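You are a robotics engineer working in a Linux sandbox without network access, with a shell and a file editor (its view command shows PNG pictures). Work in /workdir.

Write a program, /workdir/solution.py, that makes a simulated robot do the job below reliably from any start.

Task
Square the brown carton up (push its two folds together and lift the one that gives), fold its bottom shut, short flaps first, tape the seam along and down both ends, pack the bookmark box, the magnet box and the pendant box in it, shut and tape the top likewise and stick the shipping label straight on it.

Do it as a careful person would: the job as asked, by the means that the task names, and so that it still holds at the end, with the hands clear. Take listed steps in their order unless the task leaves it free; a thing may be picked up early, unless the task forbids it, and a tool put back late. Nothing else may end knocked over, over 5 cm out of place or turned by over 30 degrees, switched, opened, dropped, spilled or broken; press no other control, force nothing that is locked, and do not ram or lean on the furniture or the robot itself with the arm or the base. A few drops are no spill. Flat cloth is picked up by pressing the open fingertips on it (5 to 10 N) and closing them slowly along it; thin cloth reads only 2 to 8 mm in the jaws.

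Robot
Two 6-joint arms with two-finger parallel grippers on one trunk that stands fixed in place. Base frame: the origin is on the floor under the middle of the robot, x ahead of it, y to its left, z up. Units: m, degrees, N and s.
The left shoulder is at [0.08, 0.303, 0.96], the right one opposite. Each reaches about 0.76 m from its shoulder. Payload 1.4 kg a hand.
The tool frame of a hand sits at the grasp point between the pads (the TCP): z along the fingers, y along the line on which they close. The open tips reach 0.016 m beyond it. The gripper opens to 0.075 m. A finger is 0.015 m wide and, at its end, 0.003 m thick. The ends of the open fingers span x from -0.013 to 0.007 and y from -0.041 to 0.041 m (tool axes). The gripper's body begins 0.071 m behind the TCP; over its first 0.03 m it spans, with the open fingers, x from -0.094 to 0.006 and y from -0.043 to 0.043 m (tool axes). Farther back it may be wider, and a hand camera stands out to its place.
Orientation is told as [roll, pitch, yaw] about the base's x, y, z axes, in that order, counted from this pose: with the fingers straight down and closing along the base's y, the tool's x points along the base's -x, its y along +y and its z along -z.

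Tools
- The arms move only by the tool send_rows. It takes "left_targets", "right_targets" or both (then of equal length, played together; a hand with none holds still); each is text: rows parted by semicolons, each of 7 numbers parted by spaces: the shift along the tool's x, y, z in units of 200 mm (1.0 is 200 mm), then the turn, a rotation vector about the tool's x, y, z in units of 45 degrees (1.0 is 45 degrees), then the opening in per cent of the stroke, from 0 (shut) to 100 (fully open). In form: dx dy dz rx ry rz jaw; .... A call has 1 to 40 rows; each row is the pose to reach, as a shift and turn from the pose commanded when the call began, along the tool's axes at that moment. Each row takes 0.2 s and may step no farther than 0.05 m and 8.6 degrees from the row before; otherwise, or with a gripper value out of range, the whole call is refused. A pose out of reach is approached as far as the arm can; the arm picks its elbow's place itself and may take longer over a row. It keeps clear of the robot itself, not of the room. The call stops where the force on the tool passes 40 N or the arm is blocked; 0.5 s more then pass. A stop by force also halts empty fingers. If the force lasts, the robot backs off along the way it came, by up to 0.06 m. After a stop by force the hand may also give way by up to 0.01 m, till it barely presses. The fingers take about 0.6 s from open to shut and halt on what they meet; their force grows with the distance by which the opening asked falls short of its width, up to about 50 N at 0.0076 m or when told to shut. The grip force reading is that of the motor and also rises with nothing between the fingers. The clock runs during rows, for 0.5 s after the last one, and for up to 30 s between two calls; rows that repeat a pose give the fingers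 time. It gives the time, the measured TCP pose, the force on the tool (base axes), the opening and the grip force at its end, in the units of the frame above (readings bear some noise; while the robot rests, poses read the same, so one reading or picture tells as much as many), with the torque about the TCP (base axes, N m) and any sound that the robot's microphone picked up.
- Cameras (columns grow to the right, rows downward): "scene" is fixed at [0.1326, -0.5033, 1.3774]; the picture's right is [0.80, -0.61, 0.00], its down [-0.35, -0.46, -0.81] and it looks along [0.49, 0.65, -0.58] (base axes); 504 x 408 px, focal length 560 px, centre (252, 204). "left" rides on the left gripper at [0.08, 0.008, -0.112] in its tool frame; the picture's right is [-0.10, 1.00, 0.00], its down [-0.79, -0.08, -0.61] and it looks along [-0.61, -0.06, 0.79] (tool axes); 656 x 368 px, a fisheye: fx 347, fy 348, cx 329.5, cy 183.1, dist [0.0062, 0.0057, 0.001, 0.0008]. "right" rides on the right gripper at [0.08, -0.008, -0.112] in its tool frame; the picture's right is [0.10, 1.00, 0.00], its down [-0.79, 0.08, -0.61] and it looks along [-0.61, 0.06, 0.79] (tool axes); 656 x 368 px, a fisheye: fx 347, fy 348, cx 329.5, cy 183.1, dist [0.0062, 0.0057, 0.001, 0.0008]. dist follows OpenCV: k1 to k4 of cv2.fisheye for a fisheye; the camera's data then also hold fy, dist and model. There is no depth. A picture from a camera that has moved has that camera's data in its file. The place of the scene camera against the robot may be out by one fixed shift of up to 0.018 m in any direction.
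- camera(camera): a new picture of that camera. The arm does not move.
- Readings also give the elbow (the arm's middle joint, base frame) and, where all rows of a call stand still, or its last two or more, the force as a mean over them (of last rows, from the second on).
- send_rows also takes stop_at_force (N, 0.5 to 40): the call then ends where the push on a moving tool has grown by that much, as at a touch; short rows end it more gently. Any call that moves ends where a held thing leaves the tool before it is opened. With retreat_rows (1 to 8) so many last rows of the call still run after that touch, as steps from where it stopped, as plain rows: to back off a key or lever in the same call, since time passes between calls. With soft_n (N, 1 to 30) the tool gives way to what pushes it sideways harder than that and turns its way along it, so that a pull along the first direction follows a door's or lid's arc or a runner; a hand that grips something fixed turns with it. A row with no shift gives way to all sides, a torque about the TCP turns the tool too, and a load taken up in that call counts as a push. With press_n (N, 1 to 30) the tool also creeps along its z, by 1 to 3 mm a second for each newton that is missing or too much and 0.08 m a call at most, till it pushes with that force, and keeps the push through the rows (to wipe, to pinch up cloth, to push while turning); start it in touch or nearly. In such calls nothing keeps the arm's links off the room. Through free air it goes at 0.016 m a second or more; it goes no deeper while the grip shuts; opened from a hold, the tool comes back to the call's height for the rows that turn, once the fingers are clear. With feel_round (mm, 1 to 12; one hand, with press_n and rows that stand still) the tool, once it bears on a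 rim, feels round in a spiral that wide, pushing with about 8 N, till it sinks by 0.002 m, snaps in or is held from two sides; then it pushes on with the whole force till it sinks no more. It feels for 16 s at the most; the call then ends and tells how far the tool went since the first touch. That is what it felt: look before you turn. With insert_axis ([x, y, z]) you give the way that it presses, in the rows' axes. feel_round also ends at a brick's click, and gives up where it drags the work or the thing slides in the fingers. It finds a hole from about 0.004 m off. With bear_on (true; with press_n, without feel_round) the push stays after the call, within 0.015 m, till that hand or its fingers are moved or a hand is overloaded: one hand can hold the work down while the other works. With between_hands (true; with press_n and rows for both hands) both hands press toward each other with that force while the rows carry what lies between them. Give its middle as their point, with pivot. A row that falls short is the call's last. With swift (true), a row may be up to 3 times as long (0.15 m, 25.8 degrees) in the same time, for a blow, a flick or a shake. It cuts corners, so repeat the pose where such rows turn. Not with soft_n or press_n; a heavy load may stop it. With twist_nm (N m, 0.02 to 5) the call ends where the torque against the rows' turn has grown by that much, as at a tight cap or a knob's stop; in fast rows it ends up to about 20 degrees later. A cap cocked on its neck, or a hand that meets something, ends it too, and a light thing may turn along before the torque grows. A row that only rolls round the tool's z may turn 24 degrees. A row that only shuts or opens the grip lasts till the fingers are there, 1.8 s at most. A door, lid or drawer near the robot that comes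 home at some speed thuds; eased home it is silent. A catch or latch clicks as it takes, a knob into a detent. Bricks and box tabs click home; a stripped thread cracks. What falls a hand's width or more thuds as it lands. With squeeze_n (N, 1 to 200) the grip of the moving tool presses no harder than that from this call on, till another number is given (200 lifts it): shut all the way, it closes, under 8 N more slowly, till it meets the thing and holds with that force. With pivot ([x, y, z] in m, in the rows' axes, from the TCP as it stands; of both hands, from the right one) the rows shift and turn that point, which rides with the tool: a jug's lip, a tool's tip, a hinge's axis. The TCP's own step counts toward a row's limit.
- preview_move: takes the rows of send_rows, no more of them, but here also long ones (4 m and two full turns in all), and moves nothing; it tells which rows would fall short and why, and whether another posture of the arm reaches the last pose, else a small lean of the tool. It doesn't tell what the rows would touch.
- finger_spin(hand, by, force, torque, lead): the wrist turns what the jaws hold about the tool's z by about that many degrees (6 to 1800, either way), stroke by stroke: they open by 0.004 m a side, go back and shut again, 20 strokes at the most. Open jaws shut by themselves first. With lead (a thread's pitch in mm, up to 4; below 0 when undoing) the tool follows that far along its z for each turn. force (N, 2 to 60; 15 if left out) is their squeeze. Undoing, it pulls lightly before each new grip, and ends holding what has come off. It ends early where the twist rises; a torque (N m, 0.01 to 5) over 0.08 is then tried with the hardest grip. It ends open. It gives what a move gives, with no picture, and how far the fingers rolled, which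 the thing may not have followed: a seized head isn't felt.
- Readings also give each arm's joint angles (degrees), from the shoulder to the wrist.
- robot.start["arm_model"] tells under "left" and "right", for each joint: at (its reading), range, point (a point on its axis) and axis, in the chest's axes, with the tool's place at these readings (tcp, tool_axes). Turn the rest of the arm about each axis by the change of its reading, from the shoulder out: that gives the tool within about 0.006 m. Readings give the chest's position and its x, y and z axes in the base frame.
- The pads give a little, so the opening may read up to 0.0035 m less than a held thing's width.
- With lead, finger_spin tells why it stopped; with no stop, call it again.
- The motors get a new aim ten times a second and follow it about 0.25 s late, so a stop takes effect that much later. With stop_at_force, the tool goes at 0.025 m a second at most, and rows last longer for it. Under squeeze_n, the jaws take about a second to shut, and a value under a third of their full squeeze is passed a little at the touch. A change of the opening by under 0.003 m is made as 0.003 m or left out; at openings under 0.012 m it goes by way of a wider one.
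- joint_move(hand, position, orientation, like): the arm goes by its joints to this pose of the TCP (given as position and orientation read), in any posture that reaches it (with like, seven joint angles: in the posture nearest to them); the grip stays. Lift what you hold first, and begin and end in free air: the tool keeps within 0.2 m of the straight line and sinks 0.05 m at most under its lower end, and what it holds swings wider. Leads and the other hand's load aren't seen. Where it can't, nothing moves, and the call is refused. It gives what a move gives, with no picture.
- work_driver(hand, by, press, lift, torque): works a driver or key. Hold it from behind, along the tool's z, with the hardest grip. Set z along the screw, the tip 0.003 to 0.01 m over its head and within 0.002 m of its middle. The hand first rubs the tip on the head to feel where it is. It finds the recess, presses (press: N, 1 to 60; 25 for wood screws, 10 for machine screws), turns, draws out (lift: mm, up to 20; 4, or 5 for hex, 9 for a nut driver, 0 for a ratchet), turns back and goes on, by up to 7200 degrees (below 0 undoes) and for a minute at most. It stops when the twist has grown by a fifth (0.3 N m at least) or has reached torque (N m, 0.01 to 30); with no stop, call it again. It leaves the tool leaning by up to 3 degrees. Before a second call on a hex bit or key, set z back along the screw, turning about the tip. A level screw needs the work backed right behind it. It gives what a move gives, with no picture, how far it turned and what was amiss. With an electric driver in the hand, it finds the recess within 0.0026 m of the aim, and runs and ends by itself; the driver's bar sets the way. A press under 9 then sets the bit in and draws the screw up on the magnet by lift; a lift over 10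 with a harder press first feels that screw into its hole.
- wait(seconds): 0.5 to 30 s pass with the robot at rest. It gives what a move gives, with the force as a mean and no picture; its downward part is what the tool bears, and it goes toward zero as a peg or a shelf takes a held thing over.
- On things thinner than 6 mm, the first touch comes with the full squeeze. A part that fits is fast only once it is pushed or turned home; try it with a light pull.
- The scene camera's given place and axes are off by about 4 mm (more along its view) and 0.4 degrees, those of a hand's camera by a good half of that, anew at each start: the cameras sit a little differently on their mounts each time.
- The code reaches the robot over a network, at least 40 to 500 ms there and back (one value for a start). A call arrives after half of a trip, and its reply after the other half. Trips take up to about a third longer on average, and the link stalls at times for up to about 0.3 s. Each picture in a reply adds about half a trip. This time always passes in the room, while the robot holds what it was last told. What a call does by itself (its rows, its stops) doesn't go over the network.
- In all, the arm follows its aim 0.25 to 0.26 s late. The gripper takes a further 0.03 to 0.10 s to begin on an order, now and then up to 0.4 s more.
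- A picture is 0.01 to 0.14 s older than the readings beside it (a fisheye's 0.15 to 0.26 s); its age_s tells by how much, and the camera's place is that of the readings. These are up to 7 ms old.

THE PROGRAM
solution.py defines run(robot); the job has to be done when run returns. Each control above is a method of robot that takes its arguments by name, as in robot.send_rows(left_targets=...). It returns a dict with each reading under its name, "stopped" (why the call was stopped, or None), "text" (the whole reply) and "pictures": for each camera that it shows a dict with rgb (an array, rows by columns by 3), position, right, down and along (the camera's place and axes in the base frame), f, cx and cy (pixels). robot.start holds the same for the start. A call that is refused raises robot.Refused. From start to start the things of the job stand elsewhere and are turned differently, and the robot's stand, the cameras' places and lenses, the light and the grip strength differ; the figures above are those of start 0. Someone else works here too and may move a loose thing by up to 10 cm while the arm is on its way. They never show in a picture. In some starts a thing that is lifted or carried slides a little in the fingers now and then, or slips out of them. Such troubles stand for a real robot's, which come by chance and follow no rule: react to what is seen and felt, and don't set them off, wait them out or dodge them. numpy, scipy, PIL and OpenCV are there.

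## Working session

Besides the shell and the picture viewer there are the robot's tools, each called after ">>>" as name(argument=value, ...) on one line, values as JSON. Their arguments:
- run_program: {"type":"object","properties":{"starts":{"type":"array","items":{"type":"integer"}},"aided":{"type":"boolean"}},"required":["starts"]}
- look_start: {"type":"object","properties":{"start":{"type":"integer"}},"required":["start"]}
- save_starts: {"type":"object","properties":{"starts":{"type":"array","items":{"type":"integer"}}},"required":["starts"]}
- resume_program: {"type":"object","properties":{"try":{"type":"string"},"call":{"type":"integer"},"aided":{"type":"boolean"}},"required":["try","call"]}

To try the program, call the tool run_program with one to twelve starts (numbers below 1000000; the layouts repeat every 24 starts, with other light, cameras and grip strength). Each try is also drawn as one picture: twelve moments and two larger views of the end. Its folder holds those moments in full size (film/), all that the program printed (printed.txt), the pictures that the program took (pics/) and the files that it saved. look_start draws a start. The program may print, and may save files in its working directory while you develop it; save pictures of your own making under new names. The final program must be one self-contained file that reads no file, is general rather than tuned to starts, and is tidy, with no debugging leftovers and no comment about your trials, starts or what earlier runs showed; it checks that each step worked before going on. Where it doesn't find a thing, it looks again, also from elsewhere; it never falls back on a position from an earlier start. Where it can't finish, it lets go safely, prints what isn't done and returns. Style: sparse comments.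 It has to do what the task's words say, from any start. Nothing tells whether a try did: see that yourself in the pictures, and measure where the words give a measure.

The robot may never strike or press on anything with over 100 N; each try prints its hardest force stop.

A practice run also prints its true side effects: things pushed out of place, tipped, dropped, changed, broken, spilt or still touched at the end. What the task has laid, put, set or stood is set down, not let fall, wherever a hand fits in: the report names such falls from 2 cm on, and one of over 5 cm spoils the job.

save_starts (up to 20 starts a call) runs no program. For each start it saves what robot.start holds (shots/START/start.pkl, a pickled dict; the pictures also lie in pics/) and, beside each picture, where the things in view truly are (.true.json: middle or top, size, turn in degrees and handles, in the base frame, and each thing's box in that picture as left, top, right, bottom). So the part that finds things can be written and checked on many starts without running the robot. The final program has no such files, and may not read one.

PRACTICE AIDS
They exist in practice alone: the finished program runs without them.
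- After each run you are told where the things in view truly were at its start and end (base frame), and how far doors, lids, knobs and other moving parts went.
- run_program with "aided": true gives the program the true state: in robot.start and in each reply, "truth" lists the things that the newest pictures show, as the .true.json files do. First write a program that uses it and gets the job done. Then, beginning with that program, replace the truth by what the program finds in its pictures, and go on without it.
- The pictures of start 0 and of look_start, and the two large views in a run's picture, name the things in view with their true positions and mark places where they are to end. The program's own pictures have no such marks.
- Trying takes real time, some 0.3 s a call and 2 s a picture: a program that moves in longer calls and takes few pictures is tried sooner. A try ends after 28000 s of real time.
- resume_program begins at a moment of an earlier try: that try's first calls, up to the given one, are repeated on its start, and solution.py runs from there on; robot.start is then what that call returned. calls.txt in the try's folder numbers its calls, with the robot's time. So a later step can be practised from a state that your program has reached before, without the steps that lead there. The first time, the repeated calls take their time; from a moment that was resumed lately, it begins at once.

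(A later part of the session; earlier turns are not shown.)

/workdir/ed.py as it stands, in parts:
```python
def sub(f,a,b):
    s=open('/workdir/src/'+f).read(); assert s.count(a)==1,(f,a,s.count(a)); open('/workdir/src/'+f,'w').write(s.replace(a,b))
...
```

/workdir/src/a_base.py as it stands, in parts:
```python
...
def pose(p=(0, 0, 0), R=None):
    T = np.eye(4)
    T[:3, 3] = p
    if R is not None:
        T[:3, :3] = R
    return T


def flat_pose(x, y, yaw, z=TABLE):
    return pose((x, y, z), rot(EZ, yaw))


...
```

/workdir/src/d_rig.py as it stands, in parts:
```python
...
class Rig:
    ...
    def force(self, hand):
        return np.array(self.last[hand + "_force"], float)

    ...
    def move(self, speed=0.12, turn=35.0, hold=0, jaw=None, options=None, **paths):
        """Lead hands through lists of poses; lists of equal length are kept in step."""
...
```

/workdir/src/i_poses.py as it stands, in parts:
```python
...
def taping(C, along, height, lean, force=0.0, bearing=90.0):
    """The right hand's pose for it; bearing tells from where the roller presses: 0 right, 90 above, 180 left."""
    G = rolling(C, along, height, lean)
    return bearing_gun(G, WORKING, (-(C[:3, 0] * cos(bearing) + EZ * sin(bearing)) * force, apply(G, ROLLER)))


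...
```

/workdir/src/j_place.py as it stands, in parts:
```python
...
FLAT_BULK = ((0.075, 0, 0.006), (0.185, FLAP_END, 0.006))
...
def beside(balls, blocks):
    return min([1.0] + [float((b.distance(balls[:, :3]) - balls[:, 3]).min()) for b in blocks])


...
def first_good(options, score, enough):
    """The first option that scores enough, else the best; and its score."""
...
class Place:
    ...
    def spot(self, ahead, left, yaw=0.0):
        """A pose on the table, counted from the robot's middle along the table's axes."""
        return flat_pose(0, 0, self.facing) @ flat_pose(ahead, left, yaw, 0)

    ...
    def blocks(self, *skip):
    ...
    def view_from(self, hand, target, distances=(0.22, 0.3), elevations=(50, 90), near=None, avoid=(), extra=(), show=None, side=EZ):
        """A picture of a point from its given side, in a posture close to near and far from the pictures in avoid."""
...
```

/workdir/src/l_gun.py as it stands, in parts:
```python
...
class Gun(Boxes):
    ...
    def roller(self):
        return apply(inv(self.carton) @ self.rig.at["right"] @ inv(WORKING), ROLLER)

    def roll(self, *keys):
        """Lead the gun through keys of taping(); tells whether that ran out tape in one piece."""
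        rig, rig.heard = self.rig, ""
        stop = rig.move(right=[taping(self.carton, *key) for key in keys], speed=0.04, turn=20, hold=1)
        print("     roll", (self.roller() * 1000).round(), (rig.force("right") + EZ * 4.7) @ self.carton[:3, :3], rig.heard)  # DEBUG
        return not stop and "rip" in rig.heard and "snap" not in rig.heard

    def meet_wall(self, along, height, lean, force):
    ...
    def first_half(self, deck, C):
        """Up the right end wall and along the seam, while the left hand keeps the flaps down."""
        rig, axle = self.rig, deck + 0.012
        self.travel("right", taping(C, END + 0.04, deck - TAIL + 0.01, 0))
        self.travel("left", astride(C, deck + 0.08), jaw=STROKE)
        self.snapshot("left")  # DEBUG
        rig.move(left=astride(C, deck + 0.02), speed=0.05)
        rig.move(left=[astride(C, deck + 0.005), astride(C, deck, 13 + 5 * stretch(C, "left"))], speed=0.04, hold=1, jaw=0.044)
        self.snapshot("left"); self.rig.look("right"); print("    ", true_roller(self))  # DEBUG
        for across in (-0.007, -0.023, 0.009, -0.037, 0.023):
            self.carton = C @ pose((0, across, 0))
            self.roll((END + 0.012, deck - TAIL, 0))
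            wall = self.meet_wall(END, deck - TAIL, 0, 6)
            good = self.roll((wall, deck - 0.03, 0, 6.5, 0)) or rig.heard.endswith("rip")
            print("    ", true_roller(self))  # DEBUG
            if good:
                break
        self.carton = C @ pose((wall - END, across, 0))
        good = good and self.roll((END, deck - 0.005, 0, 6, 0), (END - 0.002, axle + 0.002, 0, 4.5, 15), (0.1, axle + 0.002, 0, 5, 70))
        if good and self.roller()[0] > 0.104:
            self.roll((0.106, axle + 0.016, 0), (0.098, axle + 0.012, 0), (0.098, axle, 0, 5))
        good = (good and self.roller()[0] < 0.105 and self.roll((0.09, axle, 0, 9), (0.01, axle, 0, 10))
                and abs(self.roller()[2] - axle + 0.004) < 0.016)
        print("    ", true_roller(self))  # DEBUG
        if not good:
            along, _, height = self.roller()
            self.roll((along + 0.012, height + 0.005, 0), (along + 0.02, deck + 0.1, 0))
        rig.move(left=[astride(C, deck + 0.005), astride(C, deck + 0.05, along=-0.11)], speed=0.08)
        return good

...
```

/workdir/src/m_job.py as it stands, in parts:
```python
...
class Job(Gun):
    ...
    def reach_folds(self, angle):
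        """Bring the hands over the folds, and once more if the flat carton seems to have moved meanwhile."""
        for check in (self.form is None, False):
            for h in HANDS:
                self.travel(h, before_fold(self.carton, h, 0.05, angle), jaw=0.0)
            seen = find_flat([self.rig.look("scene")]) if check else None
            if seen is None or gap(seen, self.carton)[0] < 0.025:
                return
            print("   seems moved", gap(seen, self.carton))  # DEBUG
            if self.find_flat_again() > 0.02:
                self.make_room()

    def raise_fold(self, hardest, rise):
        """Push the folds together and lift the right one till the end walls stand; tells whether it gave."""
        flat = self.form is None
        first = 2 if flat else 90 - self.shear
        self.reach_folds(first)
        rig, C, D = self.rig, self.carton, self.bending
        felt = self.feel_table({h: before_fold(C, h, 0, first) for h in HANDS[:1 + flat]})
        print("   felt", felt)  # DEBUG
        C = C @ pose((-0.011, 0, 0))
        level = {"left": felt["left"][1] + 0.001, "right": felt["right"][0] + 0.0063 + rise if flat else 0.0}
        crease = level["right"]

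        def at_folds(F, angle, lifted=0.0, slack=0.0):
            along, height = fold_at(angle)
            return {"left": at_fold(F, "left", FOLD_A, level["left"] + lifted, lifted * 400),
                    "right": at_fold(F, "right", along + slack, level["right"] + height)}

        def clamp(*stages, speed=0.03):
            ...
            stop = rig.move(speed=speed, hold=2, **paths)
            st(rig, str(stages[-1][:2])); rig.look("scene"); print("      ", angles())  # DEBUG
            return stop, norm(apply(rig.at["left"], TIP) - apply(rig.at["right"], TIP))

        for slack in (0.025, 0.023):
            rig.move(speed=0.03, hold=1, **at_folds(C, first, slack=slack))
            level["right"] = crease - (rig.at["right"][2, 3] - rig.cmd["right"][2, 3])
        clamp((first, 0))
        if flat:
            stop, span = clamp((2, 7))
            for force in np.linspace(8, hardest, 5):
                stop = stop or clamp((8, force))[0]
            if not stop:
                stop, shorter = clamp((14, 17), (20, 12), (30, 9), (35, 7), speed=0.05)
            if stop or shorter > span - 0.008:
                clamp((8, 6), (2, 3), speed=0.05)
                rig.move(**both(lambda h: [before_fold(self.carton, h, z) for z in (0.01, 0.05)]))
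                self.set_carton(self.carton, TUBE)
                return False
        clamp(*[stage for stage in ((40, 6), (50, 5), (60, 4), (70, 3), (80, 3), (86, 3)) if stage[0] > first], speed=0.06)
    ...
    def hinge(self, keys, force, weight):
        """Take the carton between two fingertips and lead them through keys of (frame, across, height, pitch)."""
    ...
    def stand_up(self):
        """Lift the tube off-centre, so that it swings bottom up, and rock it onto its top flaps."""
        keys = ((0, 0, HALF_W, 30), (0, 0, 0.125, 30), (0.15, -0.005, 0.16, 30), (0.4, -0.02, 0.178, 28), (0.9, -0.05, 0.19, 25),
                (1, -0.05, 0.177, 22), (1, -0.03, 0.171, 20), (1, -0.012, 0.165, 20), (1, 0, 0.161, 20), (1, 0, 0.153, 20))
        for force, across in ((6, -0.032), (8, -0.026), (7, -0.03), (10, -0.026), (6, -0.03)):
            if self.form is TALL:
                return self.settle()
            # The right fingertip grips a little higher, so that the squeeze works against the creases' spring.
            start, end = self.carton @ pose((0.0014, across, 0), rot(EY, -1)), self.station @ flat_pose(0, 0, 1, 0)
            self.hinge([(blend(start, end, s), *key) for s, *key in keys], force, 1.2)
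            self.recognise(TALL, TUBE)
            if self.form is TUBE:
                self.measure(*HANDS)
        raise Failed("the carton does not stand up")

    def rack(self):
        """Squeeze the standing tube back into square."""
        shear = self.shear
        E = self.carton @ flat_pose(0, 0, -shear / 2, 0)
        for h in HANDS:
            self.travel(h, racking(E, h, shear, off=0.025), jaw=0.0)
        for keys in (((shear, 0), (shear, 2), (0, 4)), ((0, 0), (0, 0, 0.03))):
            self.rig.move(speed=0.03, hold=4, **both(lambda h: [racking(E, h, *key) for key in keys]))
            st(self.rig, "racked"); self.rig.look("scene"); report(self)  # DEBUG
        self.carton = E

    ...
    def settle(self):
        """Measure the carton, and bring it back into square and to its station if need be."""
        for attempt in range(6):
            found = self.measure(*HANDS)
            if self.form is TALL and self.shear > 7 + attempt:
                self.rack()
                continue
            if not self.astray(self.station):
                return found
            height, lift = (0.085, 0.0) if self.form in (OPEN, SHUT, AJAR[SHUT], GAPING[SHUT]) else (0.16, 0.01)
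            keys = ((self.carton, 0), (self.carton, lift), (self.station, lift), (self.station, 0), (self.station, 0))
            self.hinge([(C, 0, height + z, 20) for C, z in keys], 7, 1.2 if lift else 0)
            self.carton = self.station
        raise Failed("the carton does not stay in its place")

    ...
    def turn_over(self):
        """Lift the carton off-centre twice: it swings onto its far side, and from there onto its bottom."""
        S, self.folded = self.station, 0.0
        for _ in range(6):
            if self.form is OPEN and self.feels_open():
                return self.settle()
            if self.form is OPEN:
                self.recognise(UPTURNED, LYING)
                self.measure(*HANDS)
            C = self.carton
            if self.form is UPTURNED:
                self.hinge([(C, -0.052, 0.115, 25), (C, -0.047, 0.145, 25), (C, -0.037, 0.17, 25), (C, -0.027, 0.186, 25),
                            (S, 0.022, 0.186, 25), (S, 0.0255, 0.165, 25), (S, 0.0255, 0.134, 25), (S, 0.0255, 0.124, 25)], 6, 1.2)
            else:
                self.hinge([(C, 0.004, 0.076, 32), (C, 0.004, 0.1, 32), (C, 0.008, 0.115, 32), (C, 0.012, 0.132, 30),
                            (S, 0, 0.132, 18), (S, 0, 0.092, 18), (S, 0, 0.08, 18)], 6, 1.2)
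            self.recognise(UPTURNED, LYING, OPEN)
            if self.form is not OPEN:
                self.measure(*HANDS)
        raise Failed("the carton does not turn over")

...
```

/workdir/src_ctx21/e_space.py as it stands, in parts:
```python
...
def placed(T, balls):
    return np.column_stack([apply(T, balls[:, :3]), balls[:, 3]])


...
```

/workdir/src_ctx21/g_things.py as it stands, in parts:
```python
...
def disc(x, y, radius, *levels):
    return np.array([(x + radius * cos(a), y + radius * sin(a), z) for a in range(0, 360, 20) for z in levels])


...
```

View /workdir/v/m.png

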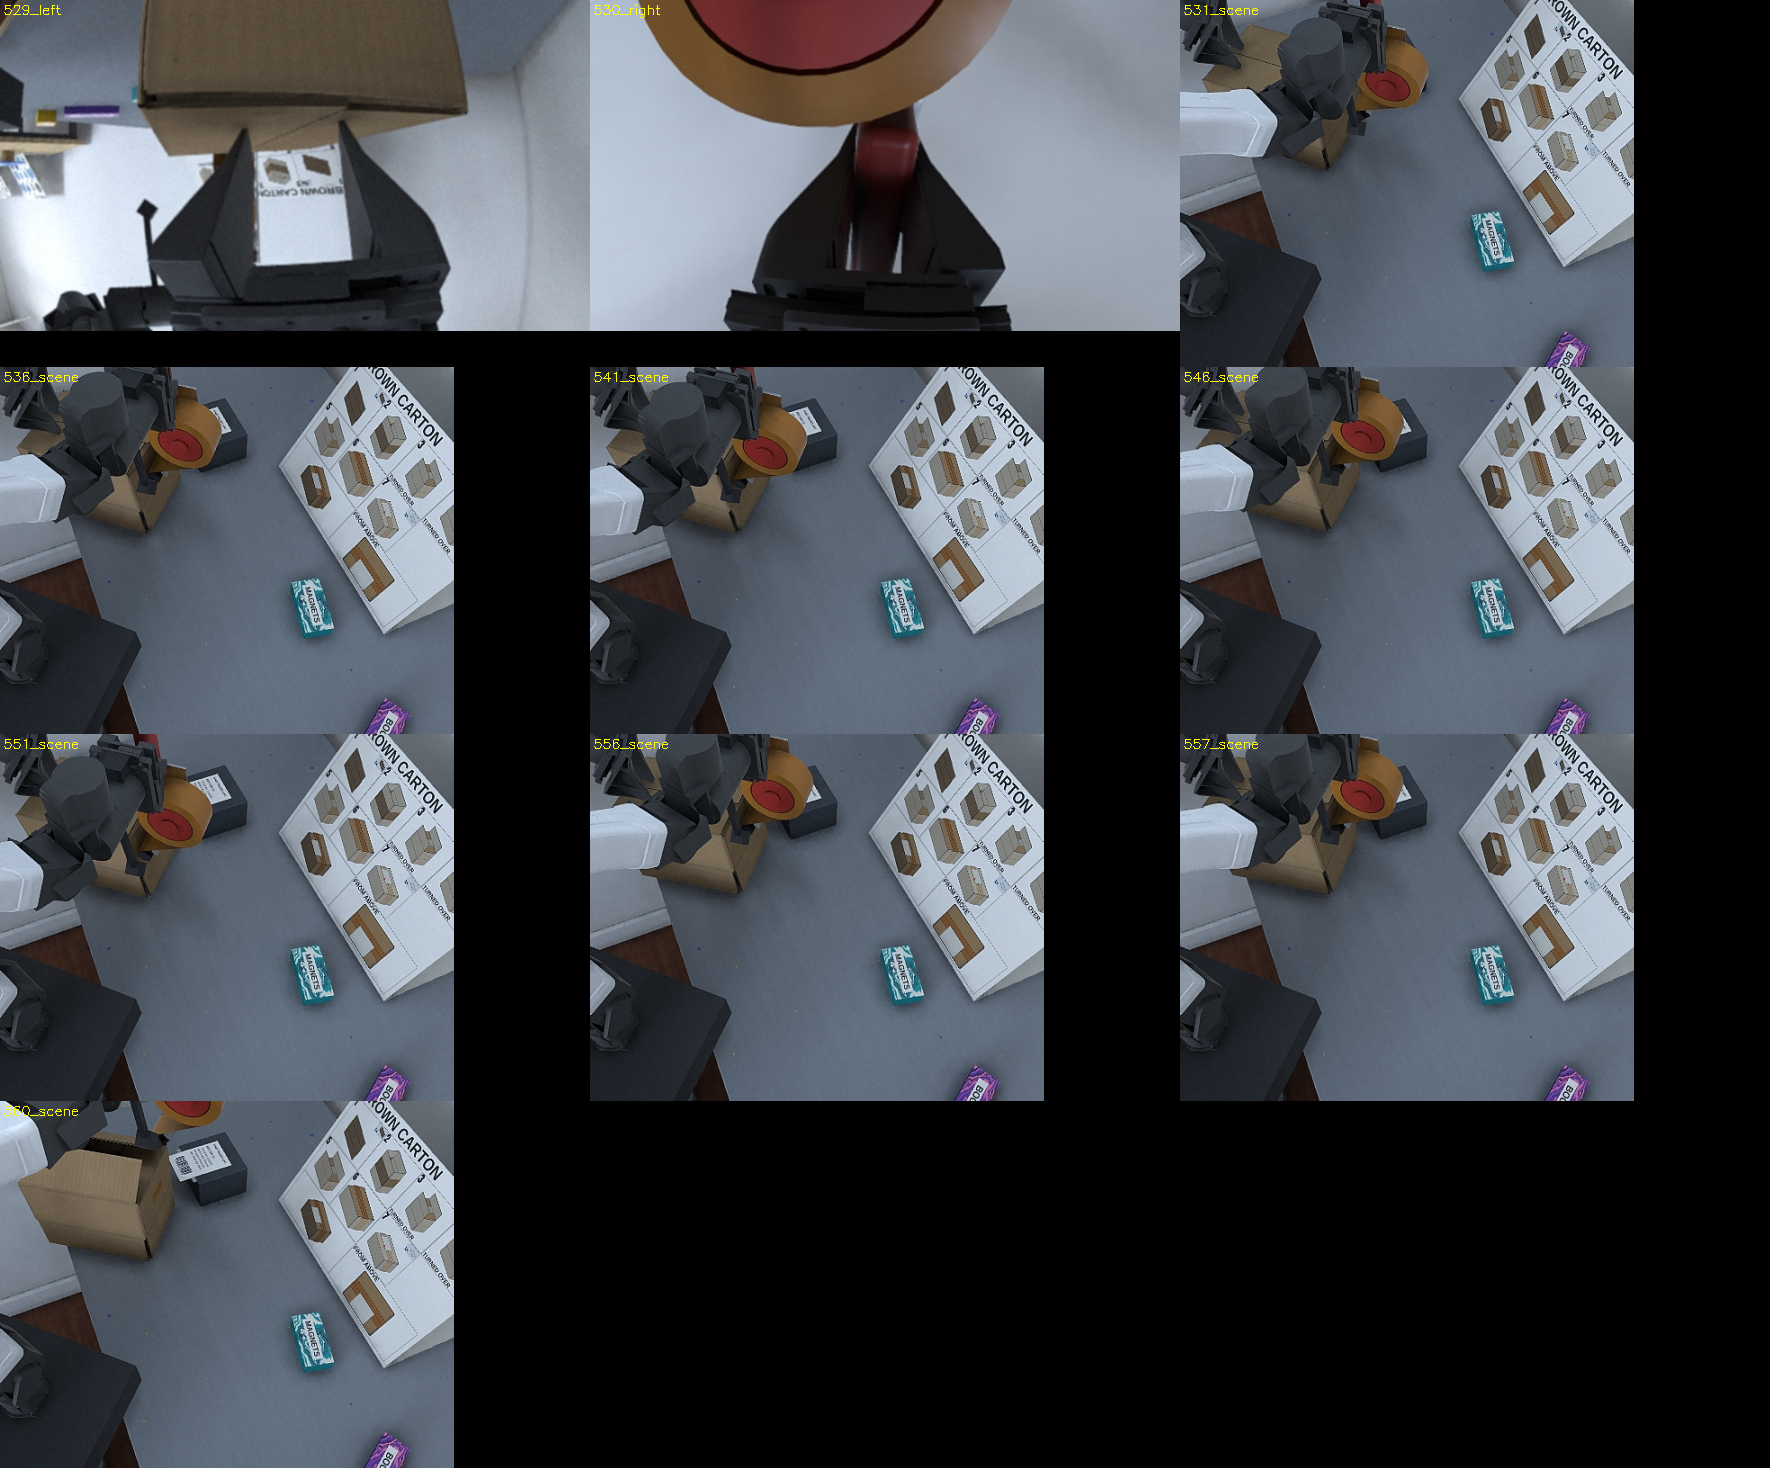

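```bash
cd /workdir && python3 pics.py 115_start1126 520 545 3 0.9; grep -n "def hunt" -A 22 src/j_place.py; grep -n "def seek" -A 24 src/j_place.py;  grep -n "def find_gun" -A 40 src/g_things.py
```

```text
525=566_right 528=569_right 531=572_right 534=575_right 537=578_right 540=581_right 543=585_right
166:    def hunt(self, finder, name, near, views=(), extra=()):
167-        """Like seek, but all over the table, beginning near a point."""
168-        views = list(views)
169-        spots = [apply(self.edge, (x, y, 0)) for x in (0.1, 0.3) for y in (-0.58, -0.38, -0.14, 0.14, 0.36)]
170-        spots = [near] + sorted(spots, key=lambda spot: norm(spot - near))
171-        found = finder(views) if views else None
172-        while found is None and spots:
173-            spot = spots.pop(0)
174-            hand = HANDS[int(spot[1] < 0)]
175-            self.rest(other(hand))
176-            new = self.view_from(hand, spot, (0.28, 0.42), (42, 90), extra=extra)
177-            views += new
178-            found = finder(new) if new else None
179-            found = finder(views) if found is None and len(views) > 1 else found
180-        if found is None:
181-            raise Failed(f"the {name} is not to be seen")
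182-        return found
183-
184-    def inspect(self, finder, old, name, hand, grasp, target, jaw, show=None):
185-        """Find a thing anew from close by, if possible with the hand already turned for its grasp."""
186-        T, views = tip_at(target, grasp[:3, :3], (-0.03, 0, 0.105)), []
187-        if unit(apply(T, CAMERA) - target)[2] > 0.65 and self.slack(hand, [T], self.blocks(), jaw, self.partner(hand)) > 0.012:
188-            self.travel(hand, T, jaw=jaw)
149:    def seek(self, finder, name, hand, target, views=(), **where):
150-        """Run a finder on the given pictures, then on new ones from further places."""
151-        views = list(views)
152-        found = finder(views) if views else None
153-        for attempt in range(4):
154-            if found is not None:
155-                return found
156-            if attempt == 2:
157-                where.update(distances=(0.3, 0.45), elevations=(35, 90))
158-            views += self.view_from(hand, target, avoid=views, **where)
159-            found = finder(views[-1:]) if views else None
160-            if found is None and attempt:
161-                found = finder(views + [self.rig.look("scene")])
162-        if found is None:
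163-            raise Failed(f"the {name} is not to be seen")
164-        return found
165-
166-    def hunt(self, finder, name, near, views=(), extra=()):
167-        """Like seek, but all over the table, beginning near a point."""
168-        views = list(views)
169-        spots = [apply(self.edge, (x, y, 0)) for x in (0.1, 0.3) for y in (-0.58, -0.38, -0.14, 0.14, 0.36)]
170-        spots = [near] + sorted(spots, key=lambda spot: norm(spot - near))
171-        found = finder(views) if views else None
172-        while found is None and spots:
173-            spot = spots.pop(0)
158:def find_gun(views, near=None):
159-    """The gun's pose, whichever way it rests."""
160-    plain = None if near is None else spot_gun(views, near, around(near, 15, 5))
161-    if plain is not None and gap(plain, near)[0] < 0.025:
162-        return plain
163-    plain = spot_gun(views, near, np.arange(-180, 180, 5))
164-    handle, score = search(views, "red", TABLE + 0.035, lambda x, y: rectangle(x, y, (0.055, 0.014)), 0.09, np.arange(0, 180, 6),
165-                           None if near is None else near[:3, 3], 0.22)
166-    if score < 0.25:
167-        return plain
168-    views = sharpest(views, handle[:3, 3])
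169-    painters = [gun_painter(view) for view in views]
170-
171-    def merit(G):
172-        return sum(((-0.45, 1) @ paint(G)) @ (1, 0.5) for paint in painters)
173-
174-    def fitted(rest, T):
175-        value, x = climb(lambda x: merit(slid(T, x) @ pose(EX * 0.05) @ rest), vec(-50, 0, 0), np.diag([4, 4, 2]))
176-        return value, slid(T, x) @ pose(EX * 0.05) @ rest
177-
178-    starts = [handle @ flat_pose(0, 0, yaw, 0) @ pose(EX * 0.085) for yaw in (0, 180)]
179-    starts += [flat_pose(*T[:2, 3], heading(T[:3, 0])) for T in (near, plain) if T is not None]
180-    G = highest(fitted(rest, T) for rest in GUN_RESTS for T in starts)[1]
181-    due, there = sum(paint(G) for paint in painters)
182-    if plain is None or G[2, 2] < 0.9: print("      gun", err(plain, None), err(G, None), G[2, 1:3].round(1), due.round(), (there / (due + 1)).round(2))  # DEBUG
183-    sure = ((there > due * (0.72, 0.4)).all() and due.min() > 150 and red_share(views, apply(G, GUN_RED[1] - EZ * 0.016)) > 0.6
184-            and min(sample(v.hidden, v.project(apply(G, GUN_SOLIDS[1][1])), 1.0).mean() for v in views) < 0.45)
185-    if not sure or G[2, 2] > 0.9 and plain is not None:
186-        return plain
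187-    return G @ inv(GUN_RESTS[1]) @ OVERTURNED if G[2, 2] < -0.9 else G
188-
189-
190-def find_label(views, near=None, spread=0.14):
191-    """The label's pose on the table below it; x runs from its free end into the feeder."""
192-    def stencil(x, y):
193-        shape = rectangle(x, y, LABEL_HALF, 0.014)
194-        return shape * ((shape > 0) | (x > -0.025))
195-
196-    T, score = search(views, "white", TABLE + FEEDER_TOP, stencil, 0.095, np.arange(-100, 101, 5), near, spread)
197-    return fit_label(sharpest(views, T[:3, 3] + EZ * FEEDER_TOP), T, (12, 8, 5, 3)) if score > 0.4 else None
198-
```

View /workdir/v/m.png

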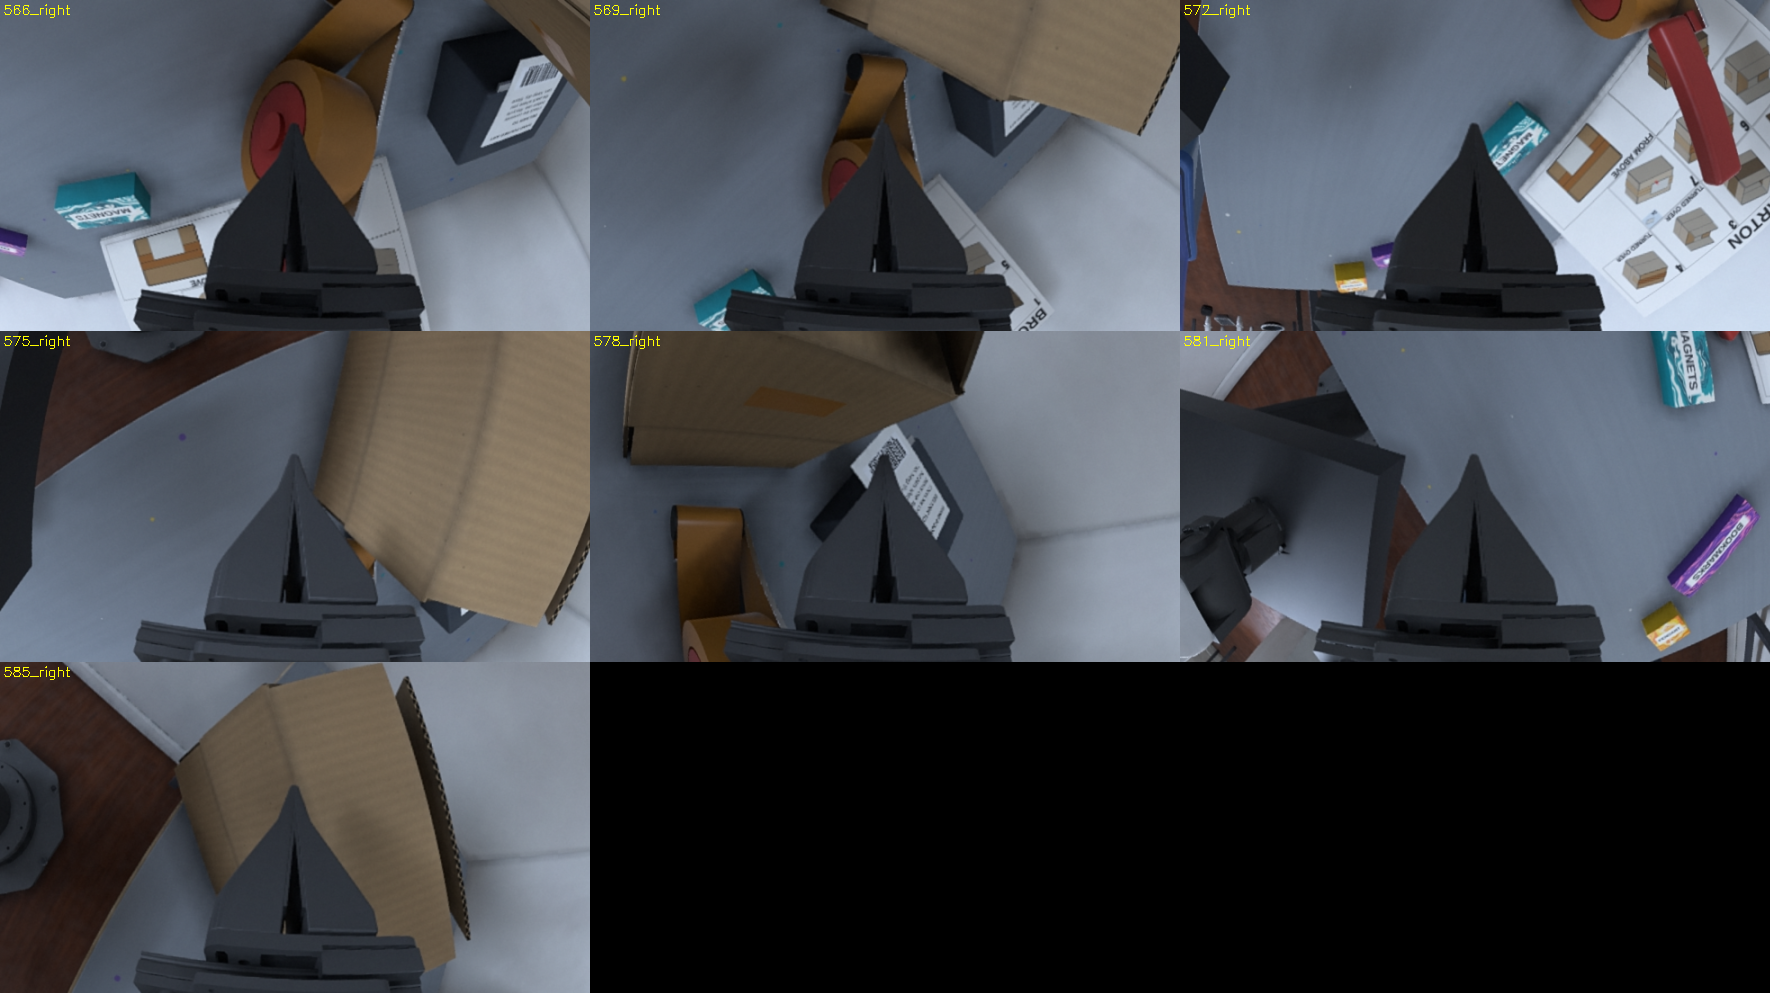

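```bash
cd /workdir && sed -n 83,148p src/j_place.py; sed -n 184,206p src/j_place.py; sed -n 236,275p src/j_place.py; grep -n "GUN_RESTS" -B1 -A2 src/g_things.py | head -20; grep -n "hunt(" src/*.py
```

```text
    def slack(self, hand, poses, blocks, jaw=0.0, partner=None):
        """The least clearance (m) over some poses; a degree of room in the joints counts as 2 mm."""
        least = room(hand, *poses) * 0.002
        for T in poses if least > 0 else ():
            balls = arm_balls(hand, T, jaw)
            least = min(least, clearance(balls, blocks), beside(placed(T, tip_balls(jaw)), blocks),
                        1.0 if partner is None else apart(balls, partner))
            if least > 0 and beside(balls, BODY) < 0.045:
                # The robot keeps clear of itself by its own readings.
                least = min(least, beside(arm_balls(hand, self.rig.corrected(hand, T, -1), jaw), BODY))
        return least

    def partner(self, hand):
        """The other arm: where it is, and where the robot takes it to be from this one."""
        h, rig = other(hand), self.rig
        balls = np.vstack([arm_balls(h, rig.at[h], rig.jaw[h]),
                           arm_balls(h, rig.read[h], rig.jaw[h]) + (rig.at[hand] - rig.read[hand])[:, 3]])
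        return balls if self.load[h] is None else np.vstack([balls, placed(rig.at[h], self.load[h])])

    def travel(self, hand, goal, jaw=None, extra=()):
        rig, load, blocks, stops = self.rig, self.load[hand], self.blocks() + list(extra), 0
        for attempt in range(5):
            way = free_way(hand, rig.cmd[hand], goal, blocks, self.partner(hand), load, rig.jaw[hand] if jaw is None else jaw, stops)
            stop = rig.move(speed=0.2 if load is None else 0.14, turn=40, jaw=jaw, **{hand: way})
            off = gap(rig.at[hand], goal)
            held_up = stop or off[0] > 0.035 or off[1] > 10
            if off[0] > 0.005 and load is None or held_up: print("  travel off", hand, stop, np.round(off, 3), (rig.at[hand] - goal)[:3, 3])  # DEBUG
            if not held_up and (off[0] < 0.008 or load is not None or attempt > stops):
                return
            if not stop:
                rig.resync(hand)
            if held_up:
                stops += 1
                steps = [shifted(rig.cmd[hand], 0.025 * unit(d)) for d in itertools.product((-1, 0, 1), (-1, 0, 1), (0, 1)) if any(d)]
                rig.move(speed=0.06, **{hand: max(steps, key=lambda T: self.slack(hand, [T], blocks, rig.jaw[hand], self.partner(hand)))})
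        raise Failed(f"the {hand} arm does not get through")

    def rest(self, *hands):
        for h in hands:
            if max(gap(self.rig.cmd[h], self.posture(h))) > 0.01:
                self.travel(h, self.posture(h), jaw=0.0)

    def back_off(self):
        self.rig.move(speed=0.06, **{h: up(self.rig.at[h], 0.04) for h in HANDS})

    def snapshot(self, hand):
        self.rig.wait(0.5)
        return self.rig.look(hand)

    def view_from(self, hand, target, distances=(0.22, 0.3), elevations=(50, 90), near=None, avoid=(), extra=(), show=None, side=EZ):
        """A picture of a point from its given side, in a posture close to near and far from the pictures in avoid."""
        blocks, partner = self.blocks() + list(extra), self.partner(hand)
        q = solve_arm(hand, self.rig.cmd[hand] if near is None else near)[0]

        def cost(T):
            eye = apply(T, CAMERA)
            return (np.abs(solve_arm(hand, T)[0] - q).max() + 600 * max(0, 0.52 - unit(eye - target) @ side)
                    + (0 if show is None else 250 * (1 - in_sight(T, show)))
                    + sum(1500 * max(0, 0.15 - norm(eye - v.T[:3, 3])) for v in avoid))

        for T in sorted(viewpoints(hand, target, distances, elevations, 4000, 0 if show is None else 32), key=cost):
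            if self.slack(hand, [T], blocks, partner=partner) > 0.02:
                self.travel(hand, T, jaw=0.0, extra=extra)
                return [self.snapshot(hand)]
        return []

    def inspect(self, finder, old, name, hand, grasp, target, jaw, show=None):
        """Find a thing anew from close by, if possible with the hand already turned for its grasp."""
        T, views = tip_at(target, grasp[:3, :3], (-0.03, 0, 0.105)), []
        if unit(apply(T, CAMERA) - target)[2] > 0.65 and self.slack(hand, [T], self.blocks(), jaw, self.partner(hand)) > 0.012:
            self.travel(hand, T, jaw=jaw)
            views = [self.snapshot(hand)]
        try:
            return self.seek(lambda views: finder(views, old), name, hand, target, views, near=up(grasp, 0.08), show=show)
        except Failed:
            return self.hunt(finder, name, target)

    def set_carton(self, T, form):
        self.carton, self.form = T, form
        self.bulk = ((0, 0, form.half[2]), form.half + 0.003)

    def view_carton(self, hand, finder):
        near = on_end(self.carton, hand, -0.02, self.form.height + 0.03, 20, off=0.05)
        end = MIRROR[hand] * HALF_L
        show = [(end, y, z) for y in (-0.04, 0.04) for z in np.linspace(0.02, self.form.height - 0.02, 4)]
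        show += [self.form.half * (x, y, z) for x in (-1, 1) for y in (-1, 1) for z in (0, 2)]
        return self.seek(finder, "carton", hand, apply(self.carton, (0, 0, self.form.half[2])), distances=(0.33, 0.42),
                         elevations=(32, 55), near=near, show=apply(self.carton, show), side=-inward(self.carton, hand))

    def survey(self):
        rig = self.rig
        views = [rig.look(c, data) for c, data in rig.robot.start["pictures"].items()]
        clutter = [Block(pose((0.8, 0, TABLE)), (0.6, 1.0, FEEDER_TOP))]
        for _ in range(3):
            flat = spot_flat(views)
            if flat is None:
                rig.move(**{h: self.posture(h) for h in HANDS})
                views = [rig.look(c) for c in ("scene",) + HANDS]
                continue
            self.set_edge(find_table_edge(views, flat, flat @ flat_pose(0.075, -FLAP_END, 90, 0)))
            self.rest("right", "left")
            views = [self.snapshot(h) for h in HANDS]
            for h in HANDS:
                for T in self.outlooks(h, flat, self.blocks() + clutter):
                    self.travel(h, T, extra=clutter)
                    views.append(self.snapshot(h))
                self.travel(h, self.posture(h), extra=clutter)
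            views.append(rig.look("scene"))
            self.carton, sound = adjust(rig, views, flat)
            if sound:
                break
            views = views[-1:] + [rig.look(c) for c in HANDS]
        else:
            raise Failed("the flat carton cannot be measured")
        self.set_edge(find_table_edge(views, self.carton, self.edge))
        left, right = apply(self.edge, (0.22, 0.32, 0)), apply(self.edge, (0.25, -0.35, 0))
        self.label = self.hunt(find_label, "label", left + self.edge[:3, 0] * 0.1, views, clutter)
        for name in BOXES:
            self.boxes[name] = self.hunt(lambda v: find_box(v, name), name + " box", left, views, clutter)
        self.gun = self.hunt(find_gun, "tape gun", right, views, clutter)
        self.widen()

    def widen(self):
        """The wall and the leaflet lie beyond all things, the wall over half a table from their middle."""
        middle = (self.gun[:3, 3] + self.label[:3, 3] + apply(self.carton, FLAT_BULK[0])) / 3
        corners = [apply(T, BOXES[name][1] * (a, b, 0)) for name, T in self.boxes.items() for a in (-0.5, 0.5) for b in (-0.5, 0.5)]
        leftmost = max(map(self.leftward, corners + [apply(self.label, (0, 0.06, 0))]))
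        self.wall = max(self.wall, leftmost + 0.07, self.leftward(middle) + 0.59)
        self.back = max(self.back, apply(inv(self.edge), corners)[:, 0].max() + 0.03)
115-# The gun rests on its plate, overturned, or on either edge; then its handle may droop over the table's rim.
116:GUN_RESTS = [np.eye(4), pose((0, 0, 0.056), rot(EY, -4) @ rot(EX, 180))] + [
117-    pose((HUB[0], 0, height), rot(EY, -droop) @ rot(EX, side)) @ pose(-vec(*HUB[:2], 0.029))
118-    for side, droop, height in ((-90, 21, 0.053), (90, 7, 0.058), (-90, 40, 0.053), (90, 30, 0.053))]
--
179-    starts += [flat_pose(*T[:2, 3], heading(T[:3, 0])) for T in (near, plain) if T is not None]
180:    G = highest(fitted(rest, T) for rest in GUN_RESTS for T in starts)[1]
181-    due, there = sum(paint(G) for paint in painters)
182-    if plain is None or G[2, 2] < 0.9: print("      gun", err(plain, None), err(G, None), G[2, 1:3].round(1), due.round(), (there / (due + 1)).round(2))  # DEBUG
--
186-        return plain
187:    return G @ inv(GUN_RESTS[1]) @ OVERTURNED if G[2, 2] < -0.9 else G
188-
189-
src/j_place.py:166:    def hunt(self, finder, name, near, views=(), extra=()):
src/j_place.py:193:            return self.hunt(finder, name, target)
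src/j_place.py:263:        self.label = self.hunt(find_label, "label", left + self.edge[:3, 0] * 0.1, views, clutter)
src/j_place.py:265:            self.boxes[name] = self.hunt(lambda v: find_box(v, name), name + " box", left, views, clutter)
src/j_place.py:266:        self.gun = self.hunt(find_gun, "tape gun", right, views, clutter)
src/k_boxes.py:221:                self.boxes[name] = self.hunt(lambda views: find_box(views, name, T[:3, 3], 0.2), name + " box", T[:3, 3], views)
src/l_gun.py:188:        self.gun = self.hunt(find_gun, "tape gun", apply(poses[-2], TIP) - EZ * 0.06)
src/m_job.py:598:            self.gun = self.hunt(find_gun, "tape gun", below)
src/m_job.py:600:            self.boxes[name] = self.hunt(lambda views: find_box(views, name), name + " box", below)
```

```bash
cd /workdir && ls runs/115_start1126 | head -30; ls runs/115_start1126/pics | grep "^56[69]\|^572"; sed -n 96,157p src/g_things.py; cat dev.py | sed -n 1,75p
```

```text
calls.txt
film
film.png
log.txt
pics
printed.txt
solution.py
state_0.pkl
state_1.pkl
state_2.pkl
state_3.pkl
state_4.pkl
texts.txt
566_right.json
566_right.png
569_right.json
569_right.png
572_right.json
572_right.png
    """How much of a box's colour shows inside the carton, as a share of the box's top."""
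    colour, size = BOXES[name]
    area = sample(view.field(colour, 9), view.project(apply(C, INSIDE))).sum() * 1e-4
    print(f"      inside {name} {area / (size[0] * size[1]):.2f}")  # DEBUG
    return area / (size[0] * size[1])


def disc(x, y, radius, *levels):
    return np.array([(x + radius * cos(a), y + radius * sin(a), z) for a in range(0, 360, 20) for z in levels])


HUB, OVERTURNED = vec(0.037, 0.0075, 0.055), pose((0, 0, 0.058), rot(EX, 180))
GUN_EDGES = np.vstack([circle(HUB, 0.038), cuboid((-0.152, -0.0285, 0.013), (-0.03, -0.0075, 0.045))])
GUN_EDGES = GUN_EDGES[GUN_EDGES[:, 0] != -0.03]
GUN_RED = (circle(HUB, 0.026)[:, :3], chain((-0.145, -0.018, 0.045), (-0.035, -0.018, 0.045), 45))
GUN_PLATE = np.array([(-0.037, 0.022, 0), (0.066, 0.024, 0), (0.146, -0.046, 0), (0.139, -0.054, 0), (-0.037, -0.033, 0)])
GUN_SOLIDS = (("red", np.array(list(itertools.product((-0.152, -0.09, -0.022), (-0.0285, -0.0075), (0.013, 0.045))))),
              ("tape", disc(*HUB[:2], 0.053, 0.005, 0.053)),
              ("tape", np.array([(x, y, z) for x, y in ((0.085, 0.01), (0.125, -0.062), (0.14, -0.062)) for z in (0.005, 0.053)])))
# The gun rests on its plate, overturned, or on either edge; then its handle may droop over the table's rim.
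GUN_RESTS = [np.eye(4), pose((0, 0, 0.056), rot(EY, -4) @ rot(EX, 180))] + [
    pose((HUB[0], 0, height), rot(EY, -droop) @ rot(EX, side)) @ pose(-vec(*HUB[:2], 0.029))
    for side, droop, height in ((-90, 21, 0.053), (90, 7, 0.058), (-90, 40, 0.053), (90, 30, 0.053))]


def red_share(views, points):
    return np.max([sample(v.field("red", 3) * (1 - v.hidden), v.project(points)) for v in views], 0).mean()


def spot_gun(views, near, yaws):
    """The gun on its plate; its handle alone only confirms a known pose."""
    def stencil(x, y):
        hub = np.hypot(x - HUB[0], y - HUB[1])
        return np.where(hub < 0.062, (hub < 0.036) * 0.6 - (hub > 0.043), rectangle(x + 0.09, y + 0.018, (0.06, 0.011)))

    T, score = search(views, "red", TABLE + 0.048, stencil, 0.18, yaws, None if near is None else near[:3, 3], 0.14)
    if score < 0.25:
        return None
    views = sharpest(views, T[:3, 3])
    T, share = refine(views, [v.field("red", 3) for v in views], GUN_EDGES, T)
    hub, handle = (red_share(views, apply(T, part)) for part in GUN_RED)
    return T if share > 0.4 and handle > 0.5 and (hub > 0.2 or near is not None and gap(T, near)[0] < 0.025) else None


def gun_painter(view):
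    """A function that draws the gun at a pose; it gives the areas that should be red and tape, and how much of them is."""
    free, *fields = (cv2.resize(image * (1 - view.hidden), None, fx=0.5, fy=0.5, interpolation=cv2.INTER_AREA)
                     for image in (1, view.field("red", 3), view.field("tape", 3)))

    def paint(G):
        eye, mask = apply(inv(G), view.T[:3, 3]), np.zeros(free.shape, np.uint8)
        parts = sorted(GUN_SOLIDS, key=lambda part: -norm(part[1].mean(0) - eye))
        if not 0 < eye[2] < HUB[2]:
            parts += [("red", disc(*HUB[:2], 0.038, np.clip(eye[2], 0.005, HUB[2])))] + [("plate", GUN_PLATE)] * int(eye[2] < 0)
        for colour, points in parts:
            uv = np.clip(view.project(apply(G, points)), -500, 1200)
            cv2.fillConvexPoly(mask, cv2.convexHull((uv * 8 - 4).astype(np.int32)), ("plate", "red", "tape").index(colour), shift=4)
        return np.array([(free[mask == k].sum(), field[mask == k].sum()) for k, field in enumerate(fields, 1)]).T

    return paint


# development loader: everything in src/ in one namespace, plus logging against the truth
import glob, pickle, json, os, sys, time, atexit, traceback
os.environ['OMP_NUM_THREADS']=os.environ['OPENBLAS_NUM_THREADS']='1'
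for _f in sorted(glob.glob('/workdir/src/*.py')):
    exec(compile(open(_f).read(), _f, 'exec'))
cv2.setNumThreads(1)
np.set_printoptions(precision=3, suppress=True, linewidth=170)
KNOWN={}
def to_rpy(R): return Rotation.from_matrix(R @ DOWN).as_euler("xyz", degrees=True)
FORMS=[None,TUBE,TALL,UPTURNED,OPEN,SHUT,AJAR[UPTURNED],AJAR[SHUT],LYING,GAPING[UPTURNED],GAPING[SHUT]]
def truth(reply):
    t = reply.get('truth') or []
    if isinstance(t, dict): t = t['things']
    d = {x['name'].replace('brown carton ', ''): x for x in t}
    KNOWN.update(d); return d
def start_truth(n):
    T = {}
    for s in (n % 24, n % 24 + 24):
        for c in ('scene', 'left', 'right'):
            f = f'/workdir/shots/{s}/pics/000_{c}.true.json'
            if os.path.exists(f):
                for t in json.load(open(f))['things']: T[t['name'].replace('brown carton ', '')] = t
    return T
def angles(d=None):
    d=KNOWN if d is None else d
    return ' '.join(f"{''.join(w[0] if w!='back' else 'k' for w in k.split()[:-1])}{'W' if k.endswith('wall') else ''}={v['now']:.0f}" for k, v in sorted(d.items()) if k=='left wall' or 'flap' in k and abs(v['now'])>2)
def kframe(d=None):
    d=KNOWN if d is None else d
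    l,r=vec(*d['left wall']['centre']),vec(*d['right wall']['centre'])
    u=unit(r-l); v=-unit(d['left wall']['axis']); v=unit(v-u*(u@v))
    return pose((l+r)/2,np.c_[u,v,np.cross(u,v)])
def err(T,t,per=360,dy=0):
    if T is None: return 'NONE'
    if t is None: return '(%.0f %.0f %.0f)'%(T[0,3]*1000,T[1,3]*1000,heading(T[:3,0]))
    return '%.0f %.0f %.1f'%(*(T[:2,3]-t['centre'][:2])*1000,wrap(heading(T[:3,0])-t['yaw']-dy,per))
def keep(v,name):
    pickle.dump(v.__dict__,open(name+'.pkl','wb')); cv2.imwrite(name+'.png',v.rgb[...,::-1])
def load(f):
    v=View.__new__(View); v.__dict__=pickle.load(open(f,'rb')); return v
def ortho(v,T,xr,yr,res=0.0005,grid=0.02):
    xs=np.arange(xr[0],xr[1],res);ys=np.arange(yr[1],yr[0],-res)
    P=np.stack([*np.meshgrid(xs,ys),np.zeros((len(ys),len(xs)))],-1)
    uv=v.project(apply(T,P)).astype(np.float32)
    return cv2.remap(v.rgb[...,::-1],uv[...,0],uv[...,1],cv2.INTER_CUBIC).copy()
T_BEGIN=time.time(); CAP=float(open('/workdir/cap.txt').read())
class Counted:
    # counts calls, keeps the truth and the replies' texts
    def __init__(self,robot,n0=0):
        self._r=robot; self.n=n0; self.start=robot.start; self.Refused=robot.Refused; self.txt=open('texts.txt','w'); truth(robot.start)
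    def __getattr__(self,name):
        def call(**kw):
            self.n+=1
            if time.time()-T_BEGIN>CAP*60: raise RuntimeError('dev time cap')
            r=getattr(self._r,name)(**kw); truth(r)
            odd={k:v for k,v in r.items() if not k.startswith(('left_','right_','chest')) and 'joints allow' not in k and k not in('t','stopped','text','pictures','truth','arm_model','stops so far') and v!='rip'}
            if r.get('stopped'): odd['stopped']=r['stopped']
            if name!='camera': self.txt.write(f'#{self.n} {name} '+r['text']+'\n'); self.txt.flush()
            if odd and name!='camera': print(f'   !#{self.n}',str(odd)[:200])
            return r
        return call
def st(rig, tag='', hands=HANDS):
    s = f"[#{rig.robot.n} {rig.last['t']:.0f}s] {tag}"
    for h in hands:
        s += f" | {h[0]} p={rig.at[h][:3,3]} e={((rig.at[h][:3, 3] - rig.cmd[h][:3, 3]) * 1000).round(0)} F={rig.force(h)} o={rig.opening(h)*1000:.1f}"
    print(s)
def save(job,tag):
    r=job.rig.robot; job.rig.robot=None; job.rig.__dict__.pop('seen',None)
    pickle.dump((r.n,{k:(FORMS.index(v) if k=='form' else v) for k,v in job.__dict__.items() if k!='rig'},job.rig.__dict__,dict(KNOWN)),open(f'state_{tag}.pkl','wb')); job.rig.robot=r
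    print(f'== {tag} done at call {r.n}, {job.rig.last["t"]:.0f} s')
def begin(robot,cls,resume=None):
    sys.stdout=open('log.txt','w',buffering=1)
    if not resume: return cls(Counted(robot))
    n,a,b,known=pickle.load(open(f'/workdir/runs/{resume[0]}/state_{resume[1]}.pkl','rb'))
    job=cls.__new__(cls); job.folded=0.0; job.__dict__.update(a); job.rig=Rig.__new__(Rig); job.rig.__dict__.update(b); job.rig.robot=Counted(robot,n); KNOWN.update(known)
    if isinstance(job.form,int): job.form=FORMS[job.form]
```

```bash
cd /workdir && cp -r src src_ctx22 && sed -n 44,66p src/j_place.py && python3 - <<'E'
from ed import *
sub('m_job.py','''            if seen is None or gap(seen, self.carton)[0] < 0.025:
''','''            if seen is None or not 0.025 < gap(seen, self.carton)[0] < 0.14:
''')
sub('m_job.py','''        C = C @ pose((-0.011, 0, 0))
        level =''','''        if flat:
            self.uneven = felt["right"][0] - felt["left"][0]
        C = C @ pose((-0.011, 0, 0))
        level =''')
sub('m_job.py','''            start, end = self.carton @ pose((0.0014, across, 0), rot(EY, -1)), self.station @ flat_pose(0, 0, 1, 0)
''','''            tilt = 1 + math.degrees(np.clip(self.uneven, 0, 0.012) / (2 * HALF_L))
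            start, end = self.carton @ pose((HALF_W * sin(tilt), across, 0), rot(EY, -tilt)), self.station @ flat_pose(0, 0, 1, 0)
''')
sub('m_job.py','''    def rack(self):''','''    def rack(self, force):''')
sub('m_job.py','''(((shear, 0), (shear, 2), (0, 4)), (''','''(((shear, 0), (shear, force - 2), (0, force)), (''')
sub('m_job.py','''                self.rack()
''','''                self.rack(4.5 + attempt / 2)
''')
sub('m_job.py','''            self.hinge([(C, 0, height + z, 20) for C, z in keys], 7, 1.2 if lift else 0)
''','''            askew = flat_pose(0, 0, self.shear * (self.form is TALL), 0)
            self.hinge([(C @ askew, 0, height + z, 20) for C, z in keys], 7, 1.2 if lift else 0)
''')
sub('m_job.py','''        S, self.folded = self.station, 0.0
        for _ in range(6):''','''        S, self.folded = self.station, 0.0
        swing = np.array([(x, 0.125, 0.06, 0.005) for x in np.linspace(-HALF_L, HALF_L, 9)])
        L = first_good([S @ pose(-EY * back) for back in (0, 0.01, 0.02, 0.03)],
                       lambda L: beside(placed(L, swing), self.blocks("carton")), 0.002)[0]
        for _ in range(6):''')
sub('m_job.py','''(S, 0.022, 0.186, 25), (S, 0.0255, 0.165, 25), (S, 0.0255, 0.134, 25), (S, 0.0255, 0.124, 25)]''','''(L, 0.022, 0.186, 25), (L, 0.0255, 0.165, 25), (L, 0.0255, 0.134, 25), (L, 0.0255, 0.124, 25)]''')
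sub('l_gun.py','''        rig, rig.heard = self.rig, ""
        stop = rig.move(right=[taping(self.carton, *key) for key in keys], speed=0.04, turn=20, hold=1)
        print("     roll", (self.roller() * 1000).round(), (rig.force("right") + EZ * 4.7) @ self.carton[:3, :3], rig.heard)  # DEBUG
        return not stop and "rip" in rig.heard and "snap" not in rig.heard
''','''        rig, earlier = self.rig, len(self.rig.heard)
        stop = rig.move(right=[taping(self.carton, *key) for key in keys], speed=0.04, turn=20, hold=1)
        print("     roll", (self.roller() * 1000).round(), (rig.force("right") + EZ * 4.7) @ self.carton[:3, :3], rig.heard[earlier:])  # DEBUG
        return not stop and "rip" in rig.heard[earlier:] and "snap" not in rig.heard[earlier:]
''')
sub('l_gun.py','''        for across in (-0.007, -0.023, 0.009, -0.037, 0.023):
''','''        rig.heard = ""
        for across in (-0.007, -0.023, 0.009, -0.037, 0.023):
''')
sub('l_gun.py','''            good = self.roll((wall, deck - 0.03, 0, 6.5, 0)) or rig.heard.endswith("rip")
''','''            good = self.roll((wall, deck - 0.03, 0, 6.5, 0)) or rig.heard.rfind("rip") > rig.heard.rfind("snap")
''')
sub('j_place.py','''            new = self.view_from(hand, spot, (0.28, 0.42), (42, 90), extra=extra)
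''','''            new = self.view_from(hand, spot, (0.28, 0.42), (42, 90), extra=extra, show=disc(*spot[:2], 0.08, TABLE))
''')
E
grep -n "self.folded" src/*.py | head -3
```

```text
    def __init__(self, robot):
        self.rig = Rig(robot)
        self.boxes, self.gun, self.label, self.carton = {}, None, None, None
        self.form, self.shear, self.folded, self.bulk = None, 88.0, 0.0, FLAT_BULK
        self.edge, self.facing, self.wall, self.back = None, 0.0, 0.41, 0.39
        self.load, self.carried, self.station = dict.fromkeys(HANDS), None, None
        self.gun_home = self.gun_turned = self.feeder_home = self.bending = self.lost = None

    def set_edge(self, edge):
        self.edge, self.facing = edge, 15 * round(heading(edge[:3, 0]) / 15)

    def spot(self, ahead, left, yaw=0.0):
        """A pose on the table, counted from the robot's middle along the table's axes."""
        return flat_pose(0, 0, self.facing) @ flat_pose(ahead, left, yaw, 0)

    def leftward(self, point):
        return point[1] * cos(self.facing) - point[0] * sin(self.facing)

    def posture(self, hand, swing=4, lean=0, elbow=92, wrist=68):
        """A pose that faces the table; without angles, the one at rest."""
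        return arm_frames(hand, vec(swing + MIRROR[hand] * self.facing, lean, elbow, wrist, 90, 0))[-1]

src/j_place.py:48:        self.form, self.shear, self.folded, self.bulk = None, 88.0, 0.0, FLAT_BULK
src/m_job.py:363:            if self.folded < 20:
src/m_job.py:366:            self.folded = max(self.folded, last)
```

```bash
cd /workdir && python3 - <<'E'
from ed import *
sub('j_place.py','''self.form, self.shear, self.folded, self.bulk = None, 88.0, 0.0, FLAT_BULK''','''self.form, self.shear, self.folded, self.uneven, self.bulk = None, 88.0, 0.0, 0.0, FLAT_BULK''')
E
sed -i 's/job.folded=0.0; /job.folded=job.uneven=0.0; /' dev.py; echo 38 > cap.txt; timeout 500 python3 dry.py 22 17 2>&1 | tail -8 | cut -c1-200; python3 build.py; ./go.sh
```

```text
22 cpu 44 sim 944 calls 366 ok D (429 -304 -105) slid 113 25  (-1, 0, 30, 0) 0.012062159414467505 [0. 0. 0.]
     5 odd: making ro:NOVIEW flat carton left .. sticking :NOVIEW label left
17 cpu 38 sim 876 calls 359 ok D (451 -170 -89) slid 58 37  (-1, 0, 30, 0) 0.038907812604658504 [0. 0. 0.]
unused []
undefined []
  local unused way {'hand'}
2826 lines; longest 143
```

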